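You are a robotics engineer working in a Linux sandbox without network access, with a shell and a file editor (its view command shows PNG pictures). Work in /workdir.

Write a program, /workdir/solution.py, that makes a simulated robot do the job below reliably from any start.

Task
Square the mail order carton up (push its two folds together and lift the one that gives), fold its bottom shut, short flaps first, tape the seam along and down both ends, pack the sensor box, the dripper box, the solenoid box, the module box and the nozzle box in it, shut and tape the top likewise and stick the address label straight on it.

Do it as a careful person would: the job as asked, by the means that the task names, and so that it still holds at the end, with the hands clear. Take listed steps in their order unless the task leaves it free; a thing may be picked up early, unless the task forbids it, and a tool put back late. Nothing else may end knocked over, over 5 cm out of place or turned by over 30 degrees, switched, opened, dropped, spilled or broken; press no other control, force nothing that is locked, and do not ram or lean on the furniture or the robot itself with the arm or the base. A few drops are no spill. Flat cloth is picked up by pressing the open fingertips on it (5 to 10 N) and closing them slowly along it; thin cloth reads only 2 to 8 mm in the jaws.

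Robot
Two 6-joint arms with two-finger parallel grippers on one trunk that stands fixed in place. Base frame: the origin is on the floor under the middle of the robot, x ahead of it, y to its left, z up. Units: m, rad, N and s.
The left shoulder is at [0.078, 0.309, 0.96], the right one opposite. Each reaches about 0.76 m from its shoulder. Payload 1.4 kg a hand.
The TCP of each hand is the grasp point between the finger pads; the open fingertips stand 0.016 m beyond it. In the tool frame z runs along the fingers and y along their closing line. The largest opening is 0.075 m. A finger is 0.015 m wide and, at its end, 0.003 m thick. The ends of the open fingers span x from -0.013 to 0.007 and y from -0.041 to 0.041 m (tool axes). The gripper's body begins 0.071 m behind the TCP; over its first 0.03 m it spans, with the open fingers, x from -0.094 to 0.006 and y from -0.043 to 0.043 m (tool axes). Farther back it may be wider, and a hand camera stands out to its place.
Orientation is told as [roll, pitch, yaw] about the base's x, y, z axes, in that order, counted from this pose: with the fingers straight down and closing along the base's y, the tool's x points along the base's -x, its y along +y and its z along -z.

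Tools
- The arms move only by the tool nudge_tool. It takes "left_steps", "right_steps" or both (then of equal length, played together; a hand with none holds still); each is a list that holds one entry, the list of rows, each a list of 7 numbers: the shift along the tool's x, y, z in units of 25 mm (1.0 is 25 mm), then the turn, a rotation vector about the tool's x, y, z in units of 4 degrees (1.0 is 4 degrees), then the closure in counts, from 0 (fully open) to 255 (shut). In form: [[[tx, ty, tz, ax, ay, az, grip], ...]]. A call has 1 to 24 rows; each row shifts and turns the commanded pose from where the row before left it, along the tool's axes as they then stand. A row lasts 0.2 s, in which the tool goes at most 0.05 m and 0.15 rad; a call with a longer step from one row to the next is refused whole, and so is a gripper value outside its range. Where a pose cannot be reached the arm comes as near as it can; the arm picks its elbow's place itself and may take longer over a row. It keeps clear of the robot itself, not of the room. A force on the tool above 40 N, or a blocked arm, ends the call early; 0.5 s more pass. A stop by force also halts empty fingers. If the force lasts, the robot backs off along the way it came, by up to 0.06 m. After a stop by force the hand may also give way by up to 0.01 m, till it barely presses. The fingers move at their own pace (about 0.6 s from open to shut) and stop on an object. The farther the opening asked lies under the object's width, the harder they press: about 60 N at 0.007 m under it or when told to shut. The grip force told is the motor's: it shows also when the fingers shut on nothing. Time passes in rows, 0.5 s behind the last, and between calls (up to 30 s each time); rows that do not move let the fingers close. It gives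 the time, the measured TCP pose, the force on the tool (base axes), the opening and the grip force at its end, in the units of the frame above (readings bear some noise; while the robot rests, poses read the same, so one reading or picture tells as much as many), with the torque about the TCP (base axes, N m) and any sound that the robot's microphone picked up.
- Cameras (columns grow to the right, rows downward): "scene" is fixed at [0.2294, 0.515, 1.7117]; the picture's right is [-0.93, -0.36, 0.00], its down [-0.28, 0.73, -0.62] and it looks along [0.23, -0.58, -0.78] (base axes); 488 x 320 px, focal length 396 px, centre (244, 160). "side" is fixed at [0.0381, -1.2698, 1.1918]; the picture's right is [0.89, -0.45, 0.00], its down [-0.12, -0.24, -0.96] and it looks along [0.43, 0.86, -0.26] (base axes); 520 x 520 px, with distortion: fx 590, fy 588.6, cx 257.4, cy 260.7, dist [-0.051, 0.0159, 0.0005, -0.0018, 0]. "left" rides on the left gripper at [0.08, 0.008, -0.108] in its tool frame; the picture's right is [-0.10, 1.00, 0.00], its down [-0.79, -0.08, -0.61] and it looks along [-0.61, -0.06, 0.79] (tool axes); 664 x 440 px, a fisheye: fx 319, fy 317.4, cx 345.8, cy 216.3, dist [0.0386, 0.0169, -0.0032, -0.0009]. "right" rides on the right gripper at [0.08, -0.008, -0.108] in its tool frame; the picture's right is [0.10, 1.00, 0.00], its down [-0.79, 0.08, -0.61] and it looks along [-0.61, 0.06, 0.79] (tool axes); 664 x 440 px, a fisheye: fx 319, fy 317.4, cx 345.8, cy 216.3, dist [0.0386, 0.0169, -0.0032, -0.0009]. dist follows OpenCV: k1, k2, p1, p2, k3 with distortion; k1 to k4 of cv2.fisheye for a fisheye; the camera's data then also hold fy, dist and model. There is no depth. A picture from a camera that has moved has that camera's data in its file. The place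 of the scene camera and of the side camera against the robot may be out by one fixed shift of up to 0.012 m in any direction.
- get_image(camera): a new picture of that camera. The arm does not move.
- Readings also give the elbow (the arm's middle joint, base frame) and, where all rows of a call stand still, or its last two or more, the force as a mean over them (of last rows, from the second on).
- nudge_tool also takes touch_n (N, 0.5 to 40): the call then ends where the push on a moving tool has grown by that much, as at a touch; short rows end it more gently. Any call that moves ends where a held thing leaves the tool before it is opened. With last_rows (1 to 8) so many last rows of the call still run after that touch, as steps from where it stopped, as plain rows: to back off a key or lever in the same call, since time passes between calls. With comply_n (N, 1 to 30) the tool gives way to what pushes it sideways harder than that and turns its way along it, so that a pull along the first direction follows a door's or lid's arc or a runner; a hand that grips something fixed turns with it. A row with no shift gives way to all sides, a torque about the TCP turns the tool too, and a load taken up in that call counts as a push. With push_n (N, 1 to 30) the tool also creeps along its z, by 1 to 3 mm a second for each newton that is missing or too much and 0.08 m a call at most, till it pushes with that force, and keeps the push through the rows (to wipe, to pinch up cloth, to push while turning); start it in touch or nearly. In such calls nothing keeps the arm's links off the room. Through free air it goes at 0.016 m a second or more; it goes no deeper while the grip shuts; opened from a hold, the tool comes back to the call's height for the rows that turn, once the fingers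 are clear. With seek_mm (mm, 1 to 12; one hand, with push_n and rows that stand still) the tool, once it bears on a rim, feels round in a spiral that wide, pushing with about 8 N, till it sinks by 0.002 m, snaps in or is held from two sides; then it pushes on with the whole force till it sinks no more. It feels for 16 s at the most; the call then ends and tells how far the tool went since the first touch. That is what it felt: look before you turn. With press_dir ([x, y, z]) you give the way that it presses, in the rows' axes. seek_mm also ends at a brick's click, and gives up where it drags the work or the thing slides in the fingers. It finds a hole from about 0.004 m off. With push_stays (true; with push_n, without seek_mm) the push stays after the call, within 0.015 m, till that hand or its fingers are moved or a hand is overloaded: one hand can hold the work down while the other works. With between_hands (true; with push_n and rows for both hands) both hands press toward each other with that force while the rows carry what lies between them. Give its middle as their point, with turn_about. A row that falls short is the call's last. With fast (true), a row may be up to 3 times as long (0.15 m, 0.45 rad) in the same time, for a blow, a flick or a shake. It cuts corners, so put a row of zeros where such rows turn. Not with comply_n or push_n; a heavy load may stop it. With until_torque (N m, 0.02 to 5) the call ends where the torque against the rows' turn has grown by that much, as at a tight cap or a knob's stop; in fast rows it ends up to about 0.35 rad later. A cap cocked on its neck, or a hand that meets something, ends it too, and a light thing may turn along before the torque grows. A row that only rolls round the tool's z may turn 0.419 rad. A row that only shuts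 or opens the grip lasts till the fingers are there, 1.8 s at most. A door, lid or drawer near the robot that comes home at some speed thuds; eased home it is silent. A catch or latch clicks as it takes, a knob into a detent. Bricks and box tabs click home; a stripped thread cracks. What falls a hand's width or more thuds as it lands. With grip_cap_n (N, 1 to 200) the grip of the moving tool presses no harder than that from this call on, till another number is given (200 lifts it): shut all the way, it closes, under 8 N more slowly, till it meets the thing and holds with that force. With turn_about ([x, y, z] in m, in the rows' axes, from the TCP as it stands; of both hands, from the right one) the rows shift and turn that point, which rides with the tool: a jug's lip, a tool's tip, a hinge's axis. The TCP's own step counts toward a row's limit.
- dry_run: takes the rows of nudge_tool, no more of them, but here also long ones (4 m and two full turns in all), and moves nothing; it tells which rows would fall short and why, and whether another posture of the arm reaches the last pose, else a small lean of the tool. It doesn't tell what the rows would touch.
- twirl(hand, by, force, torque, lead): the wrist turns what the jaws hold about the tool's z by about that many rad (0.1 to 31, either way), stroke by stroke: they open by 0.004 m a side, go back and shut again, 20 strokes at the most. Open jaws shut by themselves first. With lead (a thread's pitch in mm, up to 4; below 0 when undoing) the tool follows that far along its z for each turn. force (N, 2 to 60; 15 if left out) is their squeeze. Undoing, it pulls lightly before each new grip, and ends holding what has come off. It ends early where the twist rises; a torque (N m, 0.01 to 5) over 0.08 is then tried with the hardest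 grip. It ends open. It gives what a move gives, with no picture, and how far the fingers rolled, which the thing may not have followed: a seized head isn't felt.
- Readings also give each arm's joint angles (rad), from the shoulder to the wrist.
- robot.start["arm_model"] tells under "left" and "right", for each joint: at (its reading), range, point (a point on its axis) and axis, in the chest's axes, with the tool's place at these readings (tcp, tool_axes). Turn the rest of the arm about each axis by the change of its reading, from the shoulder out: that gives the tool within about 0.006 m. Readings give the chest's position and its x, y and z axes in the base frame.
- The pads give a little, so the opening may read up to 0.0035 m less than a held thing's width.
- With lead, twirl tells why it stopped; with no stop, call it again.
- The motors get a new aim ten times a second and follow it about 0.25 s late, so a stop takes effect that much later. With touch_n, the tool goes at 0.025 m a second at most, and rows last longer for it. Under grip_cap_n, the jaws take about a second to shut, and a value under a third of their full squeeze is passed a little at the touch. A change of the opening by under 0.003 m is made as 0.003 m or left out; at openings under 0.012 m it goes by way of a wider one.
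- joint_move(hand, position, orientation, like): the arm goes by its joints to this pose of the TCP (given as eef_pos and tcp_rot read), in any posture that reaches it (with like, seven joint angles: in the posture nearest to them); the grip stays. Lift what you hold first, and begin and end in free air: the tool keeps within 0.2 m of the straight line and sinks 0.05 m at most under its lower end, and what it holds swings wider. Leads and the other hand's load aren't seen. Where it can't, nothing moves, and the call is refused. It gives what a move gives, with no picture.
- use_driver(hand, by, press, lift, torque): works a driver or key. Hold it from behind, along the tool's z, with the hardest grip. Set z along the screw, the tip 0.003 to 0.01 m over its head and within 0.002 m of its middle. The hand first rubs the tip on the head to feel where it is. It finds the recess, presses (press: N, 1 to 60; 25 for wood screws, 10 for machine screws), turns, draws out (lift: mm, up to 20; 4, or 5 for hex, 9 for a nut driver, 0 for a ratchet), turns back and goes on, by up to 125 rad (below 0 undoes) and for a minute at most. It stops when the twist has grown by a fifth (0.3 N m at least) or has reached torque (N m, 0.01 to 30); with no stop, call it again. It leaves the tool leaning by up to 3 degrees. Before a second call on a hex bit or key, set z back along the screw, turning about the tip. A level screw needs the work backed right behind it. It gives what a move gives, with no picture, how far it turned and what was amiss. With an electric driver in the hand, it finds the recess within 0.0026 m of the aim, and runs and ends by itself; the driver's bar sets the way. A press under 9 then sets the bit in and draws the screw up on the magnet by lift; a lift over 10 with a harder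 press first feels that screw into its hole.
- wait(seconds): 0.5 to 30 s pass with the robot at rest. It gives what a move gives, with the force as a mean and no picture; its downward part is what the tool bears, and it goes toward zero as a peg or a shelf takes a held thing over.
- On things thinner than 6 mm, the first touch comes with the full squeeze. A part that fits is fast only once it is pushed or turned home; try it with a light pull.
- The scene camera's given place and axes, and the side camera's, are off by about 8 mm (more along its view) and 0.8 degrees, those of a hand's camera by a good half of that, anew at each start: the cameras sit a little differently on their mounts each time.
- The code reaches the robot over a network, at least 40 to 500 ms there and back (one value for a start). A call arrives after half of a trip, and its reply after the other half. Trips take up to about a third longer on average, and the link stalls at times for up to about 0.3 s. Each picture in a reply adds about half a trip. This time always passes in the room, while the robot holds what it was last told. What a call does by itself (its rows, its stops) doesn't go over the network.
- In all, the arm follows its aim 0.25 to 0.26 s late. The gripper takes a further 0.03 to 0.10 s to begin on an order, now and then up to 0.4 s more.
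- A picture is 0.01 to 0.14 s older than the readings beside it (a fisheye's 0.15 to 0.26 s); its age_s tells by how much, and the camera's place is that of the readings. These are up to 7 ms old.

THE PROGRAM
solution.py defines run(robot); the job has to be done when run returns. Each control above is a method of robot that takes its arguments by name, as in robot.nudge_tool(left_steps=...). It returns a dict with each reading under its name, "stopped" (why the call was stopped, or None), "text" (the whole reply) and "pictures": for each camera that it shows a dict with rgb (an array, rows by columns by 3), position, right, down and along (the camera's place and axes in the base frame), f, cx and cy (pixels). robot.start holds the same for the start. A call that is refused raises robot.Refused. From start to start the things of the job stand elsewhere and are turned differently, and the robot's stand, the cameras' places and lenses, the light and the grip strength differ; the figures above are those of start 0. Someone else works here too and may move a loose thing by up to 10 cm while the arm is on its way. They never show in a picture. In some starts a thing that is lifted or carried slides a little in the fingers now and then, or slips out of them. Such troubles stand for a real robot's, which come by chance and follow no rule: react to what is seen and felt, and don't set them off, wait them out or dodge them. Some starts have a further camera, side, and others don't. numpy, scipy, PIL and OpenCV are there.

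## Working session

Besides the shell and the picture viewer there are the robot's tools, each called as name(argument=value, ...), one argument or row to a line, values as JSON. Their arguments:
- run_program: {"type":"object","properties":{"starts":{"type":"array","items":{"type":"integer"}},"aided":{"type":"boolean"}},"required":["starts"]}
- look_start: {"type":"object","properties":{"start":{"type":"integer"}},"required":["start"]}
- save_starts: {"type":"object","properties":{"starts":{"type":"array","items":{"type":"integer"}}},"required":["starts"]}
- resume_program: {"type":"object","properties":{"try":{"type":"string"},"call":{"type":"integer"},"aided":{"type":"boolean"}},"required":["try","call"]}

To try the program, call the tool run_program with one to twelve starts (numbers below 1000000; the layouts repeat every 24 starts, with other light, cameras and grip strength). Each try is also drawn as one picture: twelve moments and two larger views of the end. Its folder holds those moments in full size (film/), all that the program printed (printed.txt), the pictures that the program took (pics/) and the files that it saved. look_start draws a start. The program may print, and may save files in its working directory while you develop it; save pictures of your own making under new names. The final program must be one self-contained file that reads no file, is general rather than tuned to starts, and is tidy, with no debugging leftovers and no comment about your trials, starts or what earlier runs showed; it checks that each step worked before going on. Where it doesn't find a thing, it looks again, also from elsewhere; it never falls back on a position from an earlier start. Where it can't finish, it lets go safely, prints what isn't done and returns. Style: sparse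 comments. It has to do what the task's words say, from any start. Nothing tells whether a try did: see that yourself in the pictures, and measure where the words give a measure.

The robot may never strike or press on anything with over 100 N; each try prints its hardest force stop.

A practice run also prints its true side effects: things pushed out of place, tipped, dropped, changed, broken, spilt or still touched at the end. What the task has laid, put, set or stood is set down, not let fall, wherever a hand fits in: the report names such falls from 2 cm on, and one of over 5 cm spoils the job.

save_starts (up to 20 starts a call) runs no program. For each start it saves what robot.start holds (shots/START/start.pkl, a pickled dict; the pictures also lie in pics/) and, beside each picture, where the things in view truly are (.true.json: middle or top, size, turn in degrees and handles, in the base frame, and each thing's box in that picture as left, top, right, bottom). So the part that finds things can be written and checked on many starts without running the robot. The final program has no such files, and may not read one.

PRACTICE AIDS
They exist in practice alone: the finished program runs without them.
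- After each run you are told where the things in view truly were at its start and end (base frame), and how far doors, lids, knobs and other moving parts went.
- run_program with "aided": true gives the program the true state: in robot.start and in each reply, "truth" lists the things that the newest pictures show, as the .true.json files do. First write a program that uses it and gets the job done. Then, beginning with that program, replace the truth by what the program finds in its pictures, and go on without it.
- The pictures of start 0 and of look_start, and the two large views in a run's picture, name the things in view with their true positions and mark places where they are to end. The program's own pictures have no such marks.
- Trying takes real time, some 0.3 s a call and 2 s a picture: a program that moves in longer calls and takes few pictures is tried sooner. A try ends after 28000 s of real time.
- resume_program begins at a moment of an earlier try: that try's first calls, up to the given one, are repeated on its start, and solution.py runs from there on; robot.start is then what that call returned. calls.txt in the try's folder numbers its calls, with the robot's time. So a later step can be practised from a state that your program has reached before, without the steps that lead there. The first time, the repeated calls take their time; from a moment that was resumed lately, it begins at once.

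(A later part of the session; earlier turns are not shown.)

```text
truly, at the start (base frame, m): mail order carton middle [0.501, -0.16, 0.742], turned -116.0 degrees; sensor box middle [0.504, 0.069, 0.76], turned -71.0 degrees; mail order carton inside top [0.461, -0.141, 0.828], turned -116.0 degrees; dripper box middle [0.329, 0.141, 0.757], turned 96.0 degrees; solenoid box middle [0.597, 0.243, 0.76], turned -109.0 degrees; module box middle [0.413, 0.103, 0.756], turned -74.0 degrees; nozzle box middle [0.513, 0.246, 0.755], turned -175.0 degrees; address label middle [0.625, 0.104, 0.815], turned -109.0 degrees; mail order carton front bottom flap middle [0.417, -0.12, 0.742], turned to 0.0 degrees (shut 90.0, open 0.0); mail order carton left bottom flap middle [0.436, -0.09, 0.749], turned to 0.0 degrees (shut 90.0, open 0.0); mail order carton back bottom flap middle [0.343, -0.273, 0.752], turned to 0.0 degrees (shut 90.0, open 0.0); mail order carton left wall middle [0.517, -0.129, 0.749], turned to 2.0 degrees (shut 90.0, open 0.0); mail order carton right bottom flap middle [0.331, -0.306, 0.745], turned to -0.0 degrees (shut 90.0, open 0.0); mail order carton back wall middle [0.428, -0.313, 0.752], turned to 178.0 degrees (shut 90.0, open 0.0); mail order carton right wall middle [0.412, -0.345, 0.745], turned to 2.0 degrees (shut 90.0, open 0.0); mail order carton left top flap middle [0.598, -0.168, 0.749], turned to 0.0 degrees (shut 90.0, open 0.0)
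truly, at the end (base frame, m): mail order carton middle [0.514, -0.068, 0.792], turned -28.0 degrees; sensor box middle [0.519, -0.204, 0.767], turned -29.0 degrees; mail order carton inside top [0.473, -0.145, 0.748], turned -28.0 degrees; dripper box middle [0.521, -0.205, 0.805], turned 151.0 degrees; solenoid box middle [0.558, -0.15, 0.799], turned 150.0 degrees; module box middle [0.567, -0.157, 0.763], turned -30.0 degrees; nozzle box middle [0.493, -0.118, 0.758], turned 153.0 degrees; address label middle [0.459, -0.176, 0.846], turned -117.0 degrees; red tape gun middle [0.455, -0.551, 0.769], turned 11.0 degrees; mail order carton back wall middle [0.432, -0.221, 0.792], turned to 89.7 degrees (shut 90.0, open 0.0); mail order carton back top flap middle [0.452, -0.183, 0.843], turned to 90.0 degrees (shut 90.0, open 0.0); mail order carton left top flap middle [0.403, -0.108, 0.835], turned to 95.2 degrees (shut 90.0, open 0.0); mail order carton back bottom flap middle [0.452, -0.183, 0.742], turned to 90.0 degrees (shut 90.0, open 0.0); mail order carton right top flap middle [0.542, -0.181, 0.839], turned to 89.8 degrees (shut 90.0, open 0.0); mail order carton left wall middle [0.365, -0.088, 0.792], turned to 90.3 degrees (shut 90.0, open 0.0); mail order carton front top flap middle [0.494, -0.106, 0.843], turned to 89.9 degrees (shut 90.0, open 0.0)
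truly, parts that move: mail order carton front bottom flap turns from 90 (shut) to 0 (open) degrees: 0 at the start, -1.3 to 90.3 on the way, 90 at the end; mail order carton left bottom flap turns from 90 (shut) to 0 (open) degrees: 0 at the start, 0 to 145.5 on the way, 89.7 at the end; mail order carton back bottom flap turns from 90 (shut) to 0 (open) degrees: 0 at the start, -2.5 to 90.3 on the way, 90 at the end; mail order carton left wall turns from 90 (shut) to 0 (open) degrees: 2 at the start, 2 to 109.5 on the way, 90.3 at the end; mail order carton right bottom flap turns from 90 (shut) to 0 (open) degrees: -0 at the start, -0 to 147.2 on the way, 89.7 at the end; mail order carton back wall turns from 90 (shut) to 0 (open) degrees: 178 at the start, 45 to 178 on the way, 89.7 at the end; mail order carton right wall turns from 90 (shut) to 0 (open) degrees: 2 at the start, 2 to 135 on the way, 90.3 at the end; mail order carton left top flap turns from 90 (shut) to 0 (open) degrees: 0 at the start, 0 to 158.4 on the way, 95.2 at the end

start 62: the program ran to its end; ended at 1181 s after 644 calls; force stops 0; side effects: none; picture: runs/098_start62/film.png
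truly, at the start (base frame, m): mail order carton middle [0.53, -0.195, 0.742], turned -90.0 degrees; sensor box middle [0.597, -0.019, 0.76], turned 143.0 degrees; mail order carton inside top [0.485, -0.195, 0.828], turned -90.0 degrees; dripper box middle [0.555, 0.136, 0.757], turned 66.0 degrees; solenoid box middle [0.408, 0.181, 0.76], turned 1.0 degrees; module box middle [0.447, 0.038, 0.756], turned 82.0 degrees; nozzle box middle [0.713, 0.147, 0.755], turned 14.0 degrees; address label middle [0.705, 0.045, 0.815], turned -90.0 degrees; mail order carton left bottom flap middle [0.44, -0.16, 0.749], turned to 0.0 degrees (shut 90.0, open 0.0); mail order carton front bottom flap middle [0.436, -0.195, 0.742], turned to 0.0 degrees (shut 90.0, open 0.0); mail order carton left wall middle [0.53, -0.16, 0.749], turned to 2.0 degrees (shut 90.0, open 0.0); mail order carton back bottom flap middle [0.436, -0.365, 0.752], turned to 0.0 degrees (shut 90.0, open 0.0); mail order carton right bottom flap middle [0.44, -0.4, 0.745], turned to -0.0 degrees (shut 90.0, open 0.0); mail order carton back wall middle [0.53, -0.365, 0.752], turned to 178.0 degrees (shut 90.0, open 0.0); mail order carton left top flap middle [0.62, -0.16, 0.749], turned to 0.0 degrees (shut 90.0, open 0.0); mail order carton right wall middle [0.53, -0.4, 0.745], turned to 2.0 degrees (shut 90.0, open 0.0)
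truly, at the end (base frame, m): mail order carton middle [0.496, 0.028, 0.792], turned -45.0 degrees; sensor box middle [0.594, 0.271, 0.76], turned -155.0 degrees; mail order carton inside top [0.435, -0.033, 0.748], turned -45.0 degrees; dripper box middle [0.397, 0.348, 0.757], turned -20.0 degrees; solenoid box middle [0.408, 0.181, 0.76], turned 1.0 degrees; module box middle [0.408, -0.051, 0.762], turned 135.0 degrees; nozzle box middle [0.712, 0.132, 0.755], turned 14.0 degrees; address label middle [0.705, 0.045, 0.815], turned -90.0 degrees; mail order carton back top flap middle [0.378, -0.099, 0.886], turned to -0.4 degrees (shut 90.0, open 0.0); red tape gun middle [0.566, -0.615, 0.769], turned 10.0 degrees; mail order carton back wall middle [0.378, -0.099, 0.792], turned to 92.3 degrees (shut 90.0, open 0.0); mail order carton left top flap middle [0.351, 0.051, 0.882], turned to -0.1 degrees (shut 90.0, open 0.0); mail order carton right top flap middle [0.523, -0.121, 0.882], turned to 0.0 degrees (shut 90.0, open 0.0)
truly, parts that move: mail order carton left bottom flap turns from 90 (shut) to 0 (open) degrees: 0 at the start, -0.3 to 149.5 on the way, 89.9 at the end; mail order carton front bottom flap turns from 90 (shut) to 0 (open) degrees: 0 at the start, -1 to 90.3 on the way, 90.1 at the end; mail order carton left wall turns from 90 (shut) to 0 (open) degrees: 2 at the start, 2 to 135 on the way, 87.7 at the end; mail order carton back bottom flap turns from 90 (shut) to 0 (open) degrees: 0 at the start, -2.5 to 90.3 on the way, 90.2 at the end; mail order carton right bottom flap turns from 90 (shut) to 0 (open) degrees: -0 at the start, -0 to 144.1 on the way, 89.9 at the end; mail order carton back wall turns from 90 (shut) to 0 (open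) degrees: 178 at the start, 45 to 178 on the way, 92.3 at the end; mail order carton left top flap turns from 90 (shut) to 0 (open) degrees: 0 at the start, -0.1 to 0 on the way, -0.1 at the end; mail order carton right wall turns from 90 (shut) to 0 (open) degrees: 2 at the start, 2 to 135 on the way, 87.7 at the end

start 65: the program ran to its end; ended at 1792 s after 964 calls; force stops 1, the hardest at 40 N; side effects: none; picture: runs/098_start65/film.png
truly, at the start (base frame, m): mail order carton middle [0.48, -0.195, 0.742], turned -90.0 degrees; sensor box middle [0.565, 0.118, 0.76], turned -178.0 degrees; mail order carton inside top [0.435, -0.195, 0.828], turned -90.0 degrees; dripper box middle [0.408, 0.2, 0.757], turned -5.0 degrees; solenoid box middle [0.455, 0.027, 0.76], turned 90.0 degrees; module box middle [0.361, 0.03, 0.756], turned -30.0 degrees; nozzle box middle [0.344, 0.11, 0.755], turned 38.0 degrees; address label middle [0.655, 0.045, 0.815], turned -90.0 degrees; mail order carton left bottom flap middle [0.39, -0.16, 0.749], turned to 0.0 degrees (shut 90.0, open 0.0); mail order carton front bottom flap middle [0.386, -0.195, 0.742], turned to 0.0 degrees (shut 90.0, open 0.0); mail order carton left wall middle [0.48, -0.16, 0.749], turned to 2.0 degrees (shut 90.0, open 0.0); mail order carton back bottom flap middle [0.386, -0.365, 0.752], turned to 0.0 degrees (shut 90.0, open 0.0); mail order carton left top flap middle [0.57, -0.16, 0.749], turned to 0.0 degrees (shut 90.0, open 0.0); mail order carton back wall middle [0.48, -0.365, 0.752], turned to 178.0 degrees (shut 90.0, open 0.0); mail order carton front top flap middle [0.574, -0.195, 0.742], turned to 0.0 degrees (shut 90.0, open 0.0); mail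 order carton right bottom flap middle [0.39, -0.4, 0.745], turned to -0.0 degrees (shut 90.0, open 0.0)
truly, at the end (base frame, m): mail order carton middle [0.521, -0.074, 0.792], turned -21.0 degrees; sensor box middle [0.538, -0.209, 0.767], turned 157.0 degrees; mail order carton inside top [0.49, -0.155, 0.748], turned -21.0 degrees; dripper box middle [0.543, -0.206, 0.805], turned -23.0 degrees; solenoid box middle [0.576, -0.147, 0.799], turned 156.0 degrees; module box middle [0.586, -0.152, 0.763], turned -22.0 degrees; nozzle box middle [0.506, -0.123, 0.758], turned -25.0 degrees; address label middle [0.479, -0.165, 0.845], turned -89.0 degrees; red tape gun middle [0.514, -0.613, 0.769], turned 10.0 degrees
truly, parts that move: mail order carton left bottom flap turns from 90 (shut) to 0 (open) degrees: 0 at the start, 0 to 147.9 on the way, 89.7 at the end; mail order carton front bottom flap turns from 90 (shut) to 0 (open) degrees: 0 at the start, -0.5 to 90.3 on the way, 90 at the end; mail order carton left wall turns from 90 (shut) to 0 (open) degrees: 2 at the start, 2 to 94.8 on the way, 90.6 at the end; mail order carton back bottom flap turns from 90 (shut) to 0 (open) degrees: 0 at the start, -1.2 to 90.3 on the way, 90 at the end; mail order carton left top flap turns from 90 (shut) to 0 (open) degrees: 0 at the start, 0 to 155.3 on the way, 93.1 at the end; mail order carton back wall turns from 90 (shut) to 0 (open) degrees: 178 at the start, 45 to 178 on the way, 89.4 at the end; mail order carton front top flap turns from 90 (shut) to 0 (open) degrees: 0 at the start, -1.2 to 90.3 on the way, 90.2 at the end; mail order carton right bottom flap turns from 90 (shut) to 0 (open) degrees: -0 at the start, -0 to 141.4 on the way, 89.7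 at the end

start 69: the program ran to its end; ended at 1669 s after 942 calls; force stops 0; side effects: none; picture: runs/098_start69/film.png
truly, at the start (base frame, m): mail order carton middle [0.505, -0.225, 0.742], turned -82.0 degrees; sensor box middle [0.581, -0.017, 0.76], turned 136.0 degrees; mail order carton inside top [0.461, -0.231, 0.828], turned -82.0 degrees; dripper box middle [0.478, 0.028, 0.757], turned -122.0 degrees; solenoid box middle [0.408, 0.195, 0.76], turned 45.0 degrees; module box middle [0.386, -0.059, 0.756], turned 149.0 degrees; nozzle box middle [0.574, 0.182, 0.755], turned 130.0 degrees; address label middle [0.698, 0.026, 0.815], turned -89.0 degrees; mail order carton left bottom flap middle [0.411, -0.203, 0.749], turned to 0.0 degrees (shut 90.0, open 0.0); mail order carton front bottom flap middle [0.412, -0.238, 0.742], turned to 0.0 degrees (shut 90.0, open 0.0); mail order carton left wall middle [0.5, -0.19, 0.749], turned to 2.0 degrees (shut 90.0, open 0.0); mail order carton back bottom flap middle [0.436, -0.407, 0.752], turned to 0.0 degrees (shut 90.0, open 0.0); mail order carton right bottom flap middle [0.445, -0.441, 0.745], turned to -0.0 degrees (shut 90.0, open 0.0); mail order carton back wall middle [0.529, -0.393, 0.752], turned to 178.0 degrees (shut 90.0, open 0.0); mail order carton left top flap middle [0.589, -0.177, 0.749], turned to 0.0 degrees (shut 90.0, open 0.0); mail order carton right wall middle [0.534, -0.428, 0.745], turned to 2.0 degrees (shut 90.0, open 0.0)
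truly, at the end (base frame, m): mail order carton middle [0.526, -0.079, 0.792], turned -29.0 degrees; sensor box middle [0.527, -0.214, 0.767], turned 150.0 degrees; mail order carton inside top [0.484, -0.155, 0.748], turned -29.0 degrees; dripper box middle [0.53, -0.216, 0.805], turned -30.0 degrees; solenoid box middle [0.572, -0.165, 0.799], turned -31.0 degrees; module box middle [0.578, -0.167, 0.763], turned 149.0 degrees; nozzle box middle [0.502, -0.127, 0.759], turned 150.0 degrees; address label middle [0.463, -0.183, 0.847], turned -116.0 degrees
truly, parts that move: mail order carton left bottom flap turns from 90 (shut) to 0 (open) degrees: 0 at the start, -4.1 to 151.6 on the way, 89.7 at the end; mail order carton front bottom flap turns from 90 (shut) to 0 (open) degrees: 0 at the start, -2.9 to 90.3 on the way, 90 at the end; mail order carton left wall turns from 90 (shut) to 0 (open) degrees: 2 at the start, 2 to 135 on the way, 91.1 at the end; mail order carton back bottom flap turns from 90 (shut) to 0 (open) degrees: 0 at the start, -2.8 to 90.3 on the way, 90 at the end; mail order carton right bottom flap turns from 90 (shut) to 0 (open) degrees: -0 at the start, -0 to 145.5 on the way, 89.7 at the end; mail order carton back wall turns from 90 (shut) to 0 (open) degrees: 178 at the start, 45 to 178 on the way, 88.9 at the end; mail order carton left top flap turns from 90 (shut) to 0 (open) degrees: 0 at the start, 0 to 163.9 on the way, 98.5 at the end; mail order carton right wall turns from 90 (shut) to 0 (open) degrees: 2 at the start, 2 to 135 on the way, 91.1 at the end

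start 70: the program ran to its end; ended at 1790 s after 926 calls; force stops 0; side effects: none; picture: runs/098_start70/film.png
truly, at the start (base frame, m): mail order carton middle [0.497, -0.266, 0.742], turned -83.0 degrees; sensor box middle [0.388, 0.049, 0.76], turned -180.0 degrees; mail order carton inside top [0.452, -0.272, 0.828], turned -83.0 degrees; dripper box middle [0.478, 0.036, 0.757], turned 78.0 degrees; solenoid box middle [0.473, 0.162, 0.76], turned 76.0 degrees; module box middle [0.538, -0.092, 0.756], turned -154.0 degrees; nozzle box middle [0.407, -0.071, 0.755], turned 1.0 degrees; address label middle [0.705, -0.073, 0.815], turned -68.0 degrees; mail order carton left bottom flap middle [0.403, -0.243, 0.749], turned to 0.0 degrees (shut 90.0, open 0.0); mail order carton front bottom flap middle [0.404, -0.278, 0.742], turned to 0.0 degrees (shut 90.0, open 0.0); mail order carton left wall middle [0.492, -0.231, 0.749], turned to 2.0 degrees (shut 90.0, open 0.0); mail order carton back bottom flap middle [0.425, -0.447, 0.752], turned to 0.0 degrees (shut 90.0, open 0.0); mail order carton right bottom flap middle [0.433, -0.481, 0.745], turned to -0.0 degrees (shut 90.0, open 0.0); mail order carton back wall middle [0.518, -0.435, 0.752], turned to 178.0 degrees (shut 90.0, open 0.0); mail order carton left top flap middle [0.581, -0.22, 0.749], turned to 0.0 degrees (shut 90.0, open 0.0); mail order carton front top flap middle [0.59, -0.254, 0.742], turned to 0.0 degrees (shut 90.0, open 0.0)
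truly, at the end (base frame, m): mail order carton middle [0.513, -0.11, 0.792], turned -21.0 degrees; sensor box middle [0.537, -0.249, 0.767], turned 160.0 degrees; mail order carton inside top [0.482, -0.191, 0.748], turned -21.0 degrees; dripper box middle [0.541, -0.246, 0.805], turned -19.0 degrees; solenoid box middle [0.571, -0.187, 0.799], turned 159.0 degrees; module box middle [0.579, -0.188, 0.763], turned 159.0 degrees; nozzle box middle [0.496, -0.161, 0.758], turned -21.0 degrees; address label middle [0.473, -0.218, 0.845], turned -111.0 degrees; mail order carton back wall middle [0.451, -0.272, 0.792], turned to 90.0 degrees (shut 90.0, open 0.0); mail order carton back top flap middle [0.467, -0.231, 0.843], turned to 90.2 degrees (shut 90.0, open 0.0)
truly, parts that move: mail order carton left bottom flap turns from 90 (shut) to 0 (open) degrees: 0 at the start, 0 to 151.2 on the way, 89.7 at the end; mail order carton front bottom flap turns from 90 (shut) to 0 (open) degrees: 0 at the start, -0.6 to 90.3 on the way, 90 at the end; mail order carton left wall turns from 90 (shut) to 0 (open) degrees: 2 at the start, 2 to 93.7 on the way, 90 at the end; mail order carton back bottom flap turns from 90 (shut) to 0 (open) degrees: 0 at the start, -2.6 to 90.3 on the way, 90 at the end; mail order carton right bottom flap turns from 90 (shut) to 0 (open) degrees: -0 at the start, -0 to 135 on the way, 89.7 at the end; mail order carton back wall turns from 90 (shut) to 0 (open) degrees: 178 at the start, 45 to 178 on the way, 90 at the end; mail order carton left top flap turns from 90 (shut) to 0 (open) degrees: 0 at the start, -0.1 to 160.1 on the way, 96.2 at the end; mail order carton front top flap turns from 90 (shut) to 0 (open) degrees: 0 at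 the start, -0.5 to 90.3 on the way, 90.2 at the end

start 71: the program ran to its end; ended at 1973 s after 1032 calls; force stops 0; side effects: none; picture: runs/098_start71/film.png
truly, at the start (base frame, m): mail order carton middle [0.37, -0.184, 0.742], turned -72.0 degrees; sensor box middle [0.532, -0.014, 0.76], turned -76.0 degrees; mail order carton inside top [0.327, -0.198, 0.828], turned -72.0 degrees; dripper box middle [0.436, 0.042, 0.757], turned -114.0 degrees; solenoid box middle [0.335, 0.169, 0.76], turned 33.0 degrees; module box middle [0.323, 0.05, 0.756], turned 47.0 degrees; nozzle box middle [0.51, 0.172, 0.755], turned 47.0 degrees; address label middle [0.646, 0.041, 0.815], turned -58.0 degrees; mail order carton left bottom flap middle [0.273, -0.179, 0.749], turned to 0.0 degrees (shut 90.0, open 0.0); mail order carton left wall middle [0.359, -0.151, 0.749], turned to 2.0 degrees (shut 90.0, open 0.0); mail order carton front bottom flap middle [0.28, -0.213, 0.742], turned to 0.0 degrees (shut 90.0, open 0.0); mail order carton left top flap middle [0.444, -0.123, 0.749], turned to 0.0 degrees (shut 90.0, open 0.0); mail order carton front top flap middle [0.459, -0.156, 0.742], turned to 0.0 degrees (shut 90.0, open 0.0); mail order carton back bottom flap middle [0.333, -0.375, 0.752], turned to 0.0 degrees (shut 90.0, open 0.0); mail order carton back wall middle [0.422, -0.346, 0.752], turned to 178.0 degrees (shut 90.0, open 0.0); mail order carton right bottom flap middle [0.347, -0.407, 0.745], turned to -0.0 degrees (shut 90.0, open 0.0)
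truly, at the end (base frame, m): mail order carton middle [0.532, -0.121, 0.792], turned -30.0 degrees; sensor box middle [0.533, -0.256, 0.767], turned -31.0 degrees; mail order carton inside top [0.488, -0.196, 0.748], turned -30.0 degrees; dripper box middle [0.535, -0.255, 0.805], turned -32.0 degrees; solenoid box middle [0.579, -0.206, 0.799], turned -32.0 degrees; module box middle [0.583, -0.21, 0.763], turned 148.0 degrees; nozzle box middle [0.509, -0.168, 0.76], turned 153.0 degrees; address label middle [0.47, -0.223, 0.845], turned -120.0 degrees
truly, parts that move: mail order carton left bottom flap turns from 90 (shut) to 0 (open) degrees: 0 at the start, -0.2 to 149.6 on the way, 89.7 at the end; mail order carton left wall turns from 90 (shut) to 0 (open) degrees: 2 at the start, 2 to 135 on the way, 90.5 at the end; mail order carton front bottom flap turns from 90 (shut) to 0 (open) degrees: 0 at the start, -2.1 to 90.3 on the way, 90 at the end; mail order carton left top flap turns from 90 (shut) to 0 (open) degrees: 0 at the start, -0.2 to 143.9 on the way, 89.9 at the end; mail order carton front top flap turns from 90 (shut) to 0 (open) degrees: 0 at the start, -1 to 90.3 on the way, 90.2 at the end; mail order carton back bottom flap turns from 90 (shut) to 0 (open) degrees: 0 at the start, -3.2 to 90.3 on the way, 90 at the end; mail order carton back wall turns from 90 (shut) to 0 (open) degrees: 178 at the start, 45 to 178 on the way, 89.5 at the end; mail order carton right bottom flap turns from 90 (shut) to 0 (open) degrees: -0 at the start, -0 to 148.3 on the way, 89.7 at the end
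```

```bash
cd /workdir && cat lg.sh && wc -l src/*.py && for s in 54 62 65 56 52 53; do echo "== $s"; grep -h "^Couldn\|^Gave" runs/098_start$s/log.txt | sort | uniq -c; done; grep -h "label left on feeder" runs/098_start*/log.txt
```

```text
#!/bin/bash
# lg.sh run start from to : condensed log
grep -v "TEXT\|      lift\|roll \|heard\| seek \|^ramp\|^wall\|^hold\|^took\|   to \[" /workdir/runs/$1_start$2/log.txt | awk -v a=${3:-0} -v b=${4:-99999} '{if (match($0,/\[[0-9]+( [0-9]+s)?\]/)) {n=substr($0,RSTART+1)+0; if (index($0,"[")<=8) cur=n} if (cur>=a && cur<=b) print}' | sed 's/ fl \[0 0 0 0\] \[0 0 0 0\]//; s/ \[0 0 0 0\]$//; s/ share//; s/  */ /g; s/99999[0-9]*//g; s/00000[0-9]*//g' | cut -c1-170
    78 src/aid.py
   412 src/arm.py
    93 src/base.py
    52 src/cam.py
    91 src/carton.py
    96 src/dev.py
   312 src/eyes.py
  1146 src/job.py
    68 src/kin.py
   375 src/see.py
  2723 total
== 54
      1 Couldn't pack the nozzle box: the nozzle isn't where it was
== 62
      1 Couldn't make room: the fingers have missed the nozzle box
      1 Couldn't pack the module box: the module box doesn't go down into its place
      1 Couldn't turn the tape gun round: a move was stopped
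      1 Gave up trying to pack the nozzle box
== 65
      1 Couldn't pack the dripper box: the dripper isn't where it was
      1 Couldn't slide the flat carton into reach: a move was stopped
      1 Couldn't stick the label on: a move was stopped
== 56
      1 Couldn't make room: the solenoid isn't where it was
      4 Couldn't pack the sensor box: a move was stopped
      3 Couldn't pack the sensor box: the fingers have missed the sensor box
== 52
      4 Couldn't stick the label on: the label doesn't show on the carton
      1 Couldn't stick the label on: the left arm's place is taken
== 53
      4 Couldn't make room: a move was stopped
      1 Couldn't make room: the fingers have missed the sensor box
      1 Couldn't slide the carton to close the bottom: the carton isn't where it was
      1 Couldn't stick the label on: the label doesn't show on the carton
label left on feeder [np.float64(0.12), np.float64(0.12)]
label left on feeder [np.float64(0.1), np.float64(0.01)]
label left on feeder [np.float64(0.98), np.float64(0.78)]
label left on feeder [np.float64(0.83), np.float64(0.78)]
label left on feeder [np.float64(0.9), np.float64(0.78)]
label left on feeder [np.float64(0.9), np.float64(0.77)]
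label left on feeder [np.float64(0.05), np.float64(0.12)]
label left on feeder [np.float64(1.0), np.float64(0.42)]
label left on feeder [np.float64(0.14), np.float64(0.23)]
label left on feeder [np.float64(0.05), np.float64(0.02)]
label left on feeder [np.float64(0.1), np.float64(0.01)]
label left on feeder [np.float64(0.05), np.float64(0.32)]
label left on feeder [np.float64(0.81), np.float64(0.74)]
label left on feeder [np.float64(0.19), np.float64(0.01)]
label left on feeder [np.float64(0.11), np.float64(0.14)]
label left on feeder [np.float64(0.12), np.float64(0.02)]
```

```bash
cd /workdir && grep -n "    def \|^def \|^class " src/job.py
```

```text
19:def on_table(place):
23:def standing(place):
29:def floor_frame(carton):
35:def end_walls(F):
39:def over_slot(F, T):
45:def gun_grasp(tilt, flip):
53:class Job(Eyes, Aided):
54:    def __init__(self, link):
62:    def taped(self):
65:    def flat_plan(self):
84:    def place_flat(self, place):
111:    def pin_way(self, c):
128:    def pin_layer(self, way):
141:    def fold_way(self, c, angles, gap, partner):
156:    def square(self):
193:    def pinch(self, arm, force):
197:    def carry_way(self, flaps, choices):
217:    def carry(self, arm, way, load=None):
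239:    def slide(self, start, target, flaps):
247:    def slide_carton(self, target):
252:    def tumble(self, start, turn, target):
260:    def stand_up(self, end, place):
272:    def tip_way(self, arm, tips, normals, states, touched, partner, what, broadside=np.zeros(3)):
281:    def flap_way(self, arm, wall, states, offs, partner, along):
288:    def by_side(self, walls):
291:    def crease_way(self, wall, holder=None):
314:    def break_crease(self, wall, holder=None):
343:    def press_flaps(self, walls, lasts, force, aside=0.0):
367:    def let_go(self, ways):
372:    def shut_short_flaps(self):
378:    def latch_short_flaps(self):
389:    def shut_long_flaps(self):
395:    def reach_both(self, goals, gap=None):
402:    def foot_frame(self):
407:    def carton_place(self):
411:    def wall_way(self, arm, frames, high, offs, what):
429:    def herd(self, start, target):
449:    def lay_down(self):
478:    def gun_ways(self, gun, grasp):
482:    def rate_gun(self, guns, cost):
490:    def gun_picks(self):
496:    def take_gun(self, gun, grasp):
510:    def hold_gun(self, grasp):
516:    def check_gun(self):
528:    def put_gun(self, gun):
540:    def move_gun(self, spots, cost):
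552:    def gun_is_ready(self):
556:    def stage_gun(self):
572:    def return_gun(self):
578:    def seam_frame(self):
584:    def rolling(self, S, along, up, tilt):
590:    def press_top(self, options, gap, partner, cost, force=20, check=False):
614:    def brace(self, partner, force=20):
622:    def lift_off(self, arm, height=0.06):
626:    def roller(self, S):
629:    def roll(self, S, along, up, tilt, push=(0, 0), speed=0.04):
639:    def start_tape(self, S):
668:    def end_tape(self, S):
693:    def can_tape(self):
698:    def tape_shows(self):
711:    def tape(self):
733:    def box_grasps(self, name):
743:    def box_balls(self, name, grasp):
749:    def rate_grasps(self, arm, name, T, carton=None):
756:    def take_box(self, arm, name, P, grasp):
771:    def slot_grasps(self, name, carton):
780:    def slot(self, name, carton):
785:    def free_spots(self, name):
808:    def restage(self, name):
833:    def set_down(self, arm):
848:    def packing_grasp(self, name, carton):
855:    def in_the_way(self, name):
860:    def work_zone(self):
865:    def clear_work_zone(self):
873:    def slot_way(self, name, grasp):
889:    def pack_box(self, name):
915:    def label_spot(self):
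919:    def label_way(self, spot, grasp):
925:    def label_pick(self, place):
940:    def take_label(self):
961:    def stick_label(self):
997:    def clear_of(self, arm, way):
1002:    def approach(self, arm, way, gap=None, within=0.003):
1007:    def back_off(self, arm):
1029:    def recover(self):
1048:    def stands_at(self, place, slack=1):
1051:    def opening_step(self):
1061:    def closing_step(self, end):
1078:    def next_step(self):
1119:    def attempt(self, words, method, *arguments):
1128:    def work(self):
```

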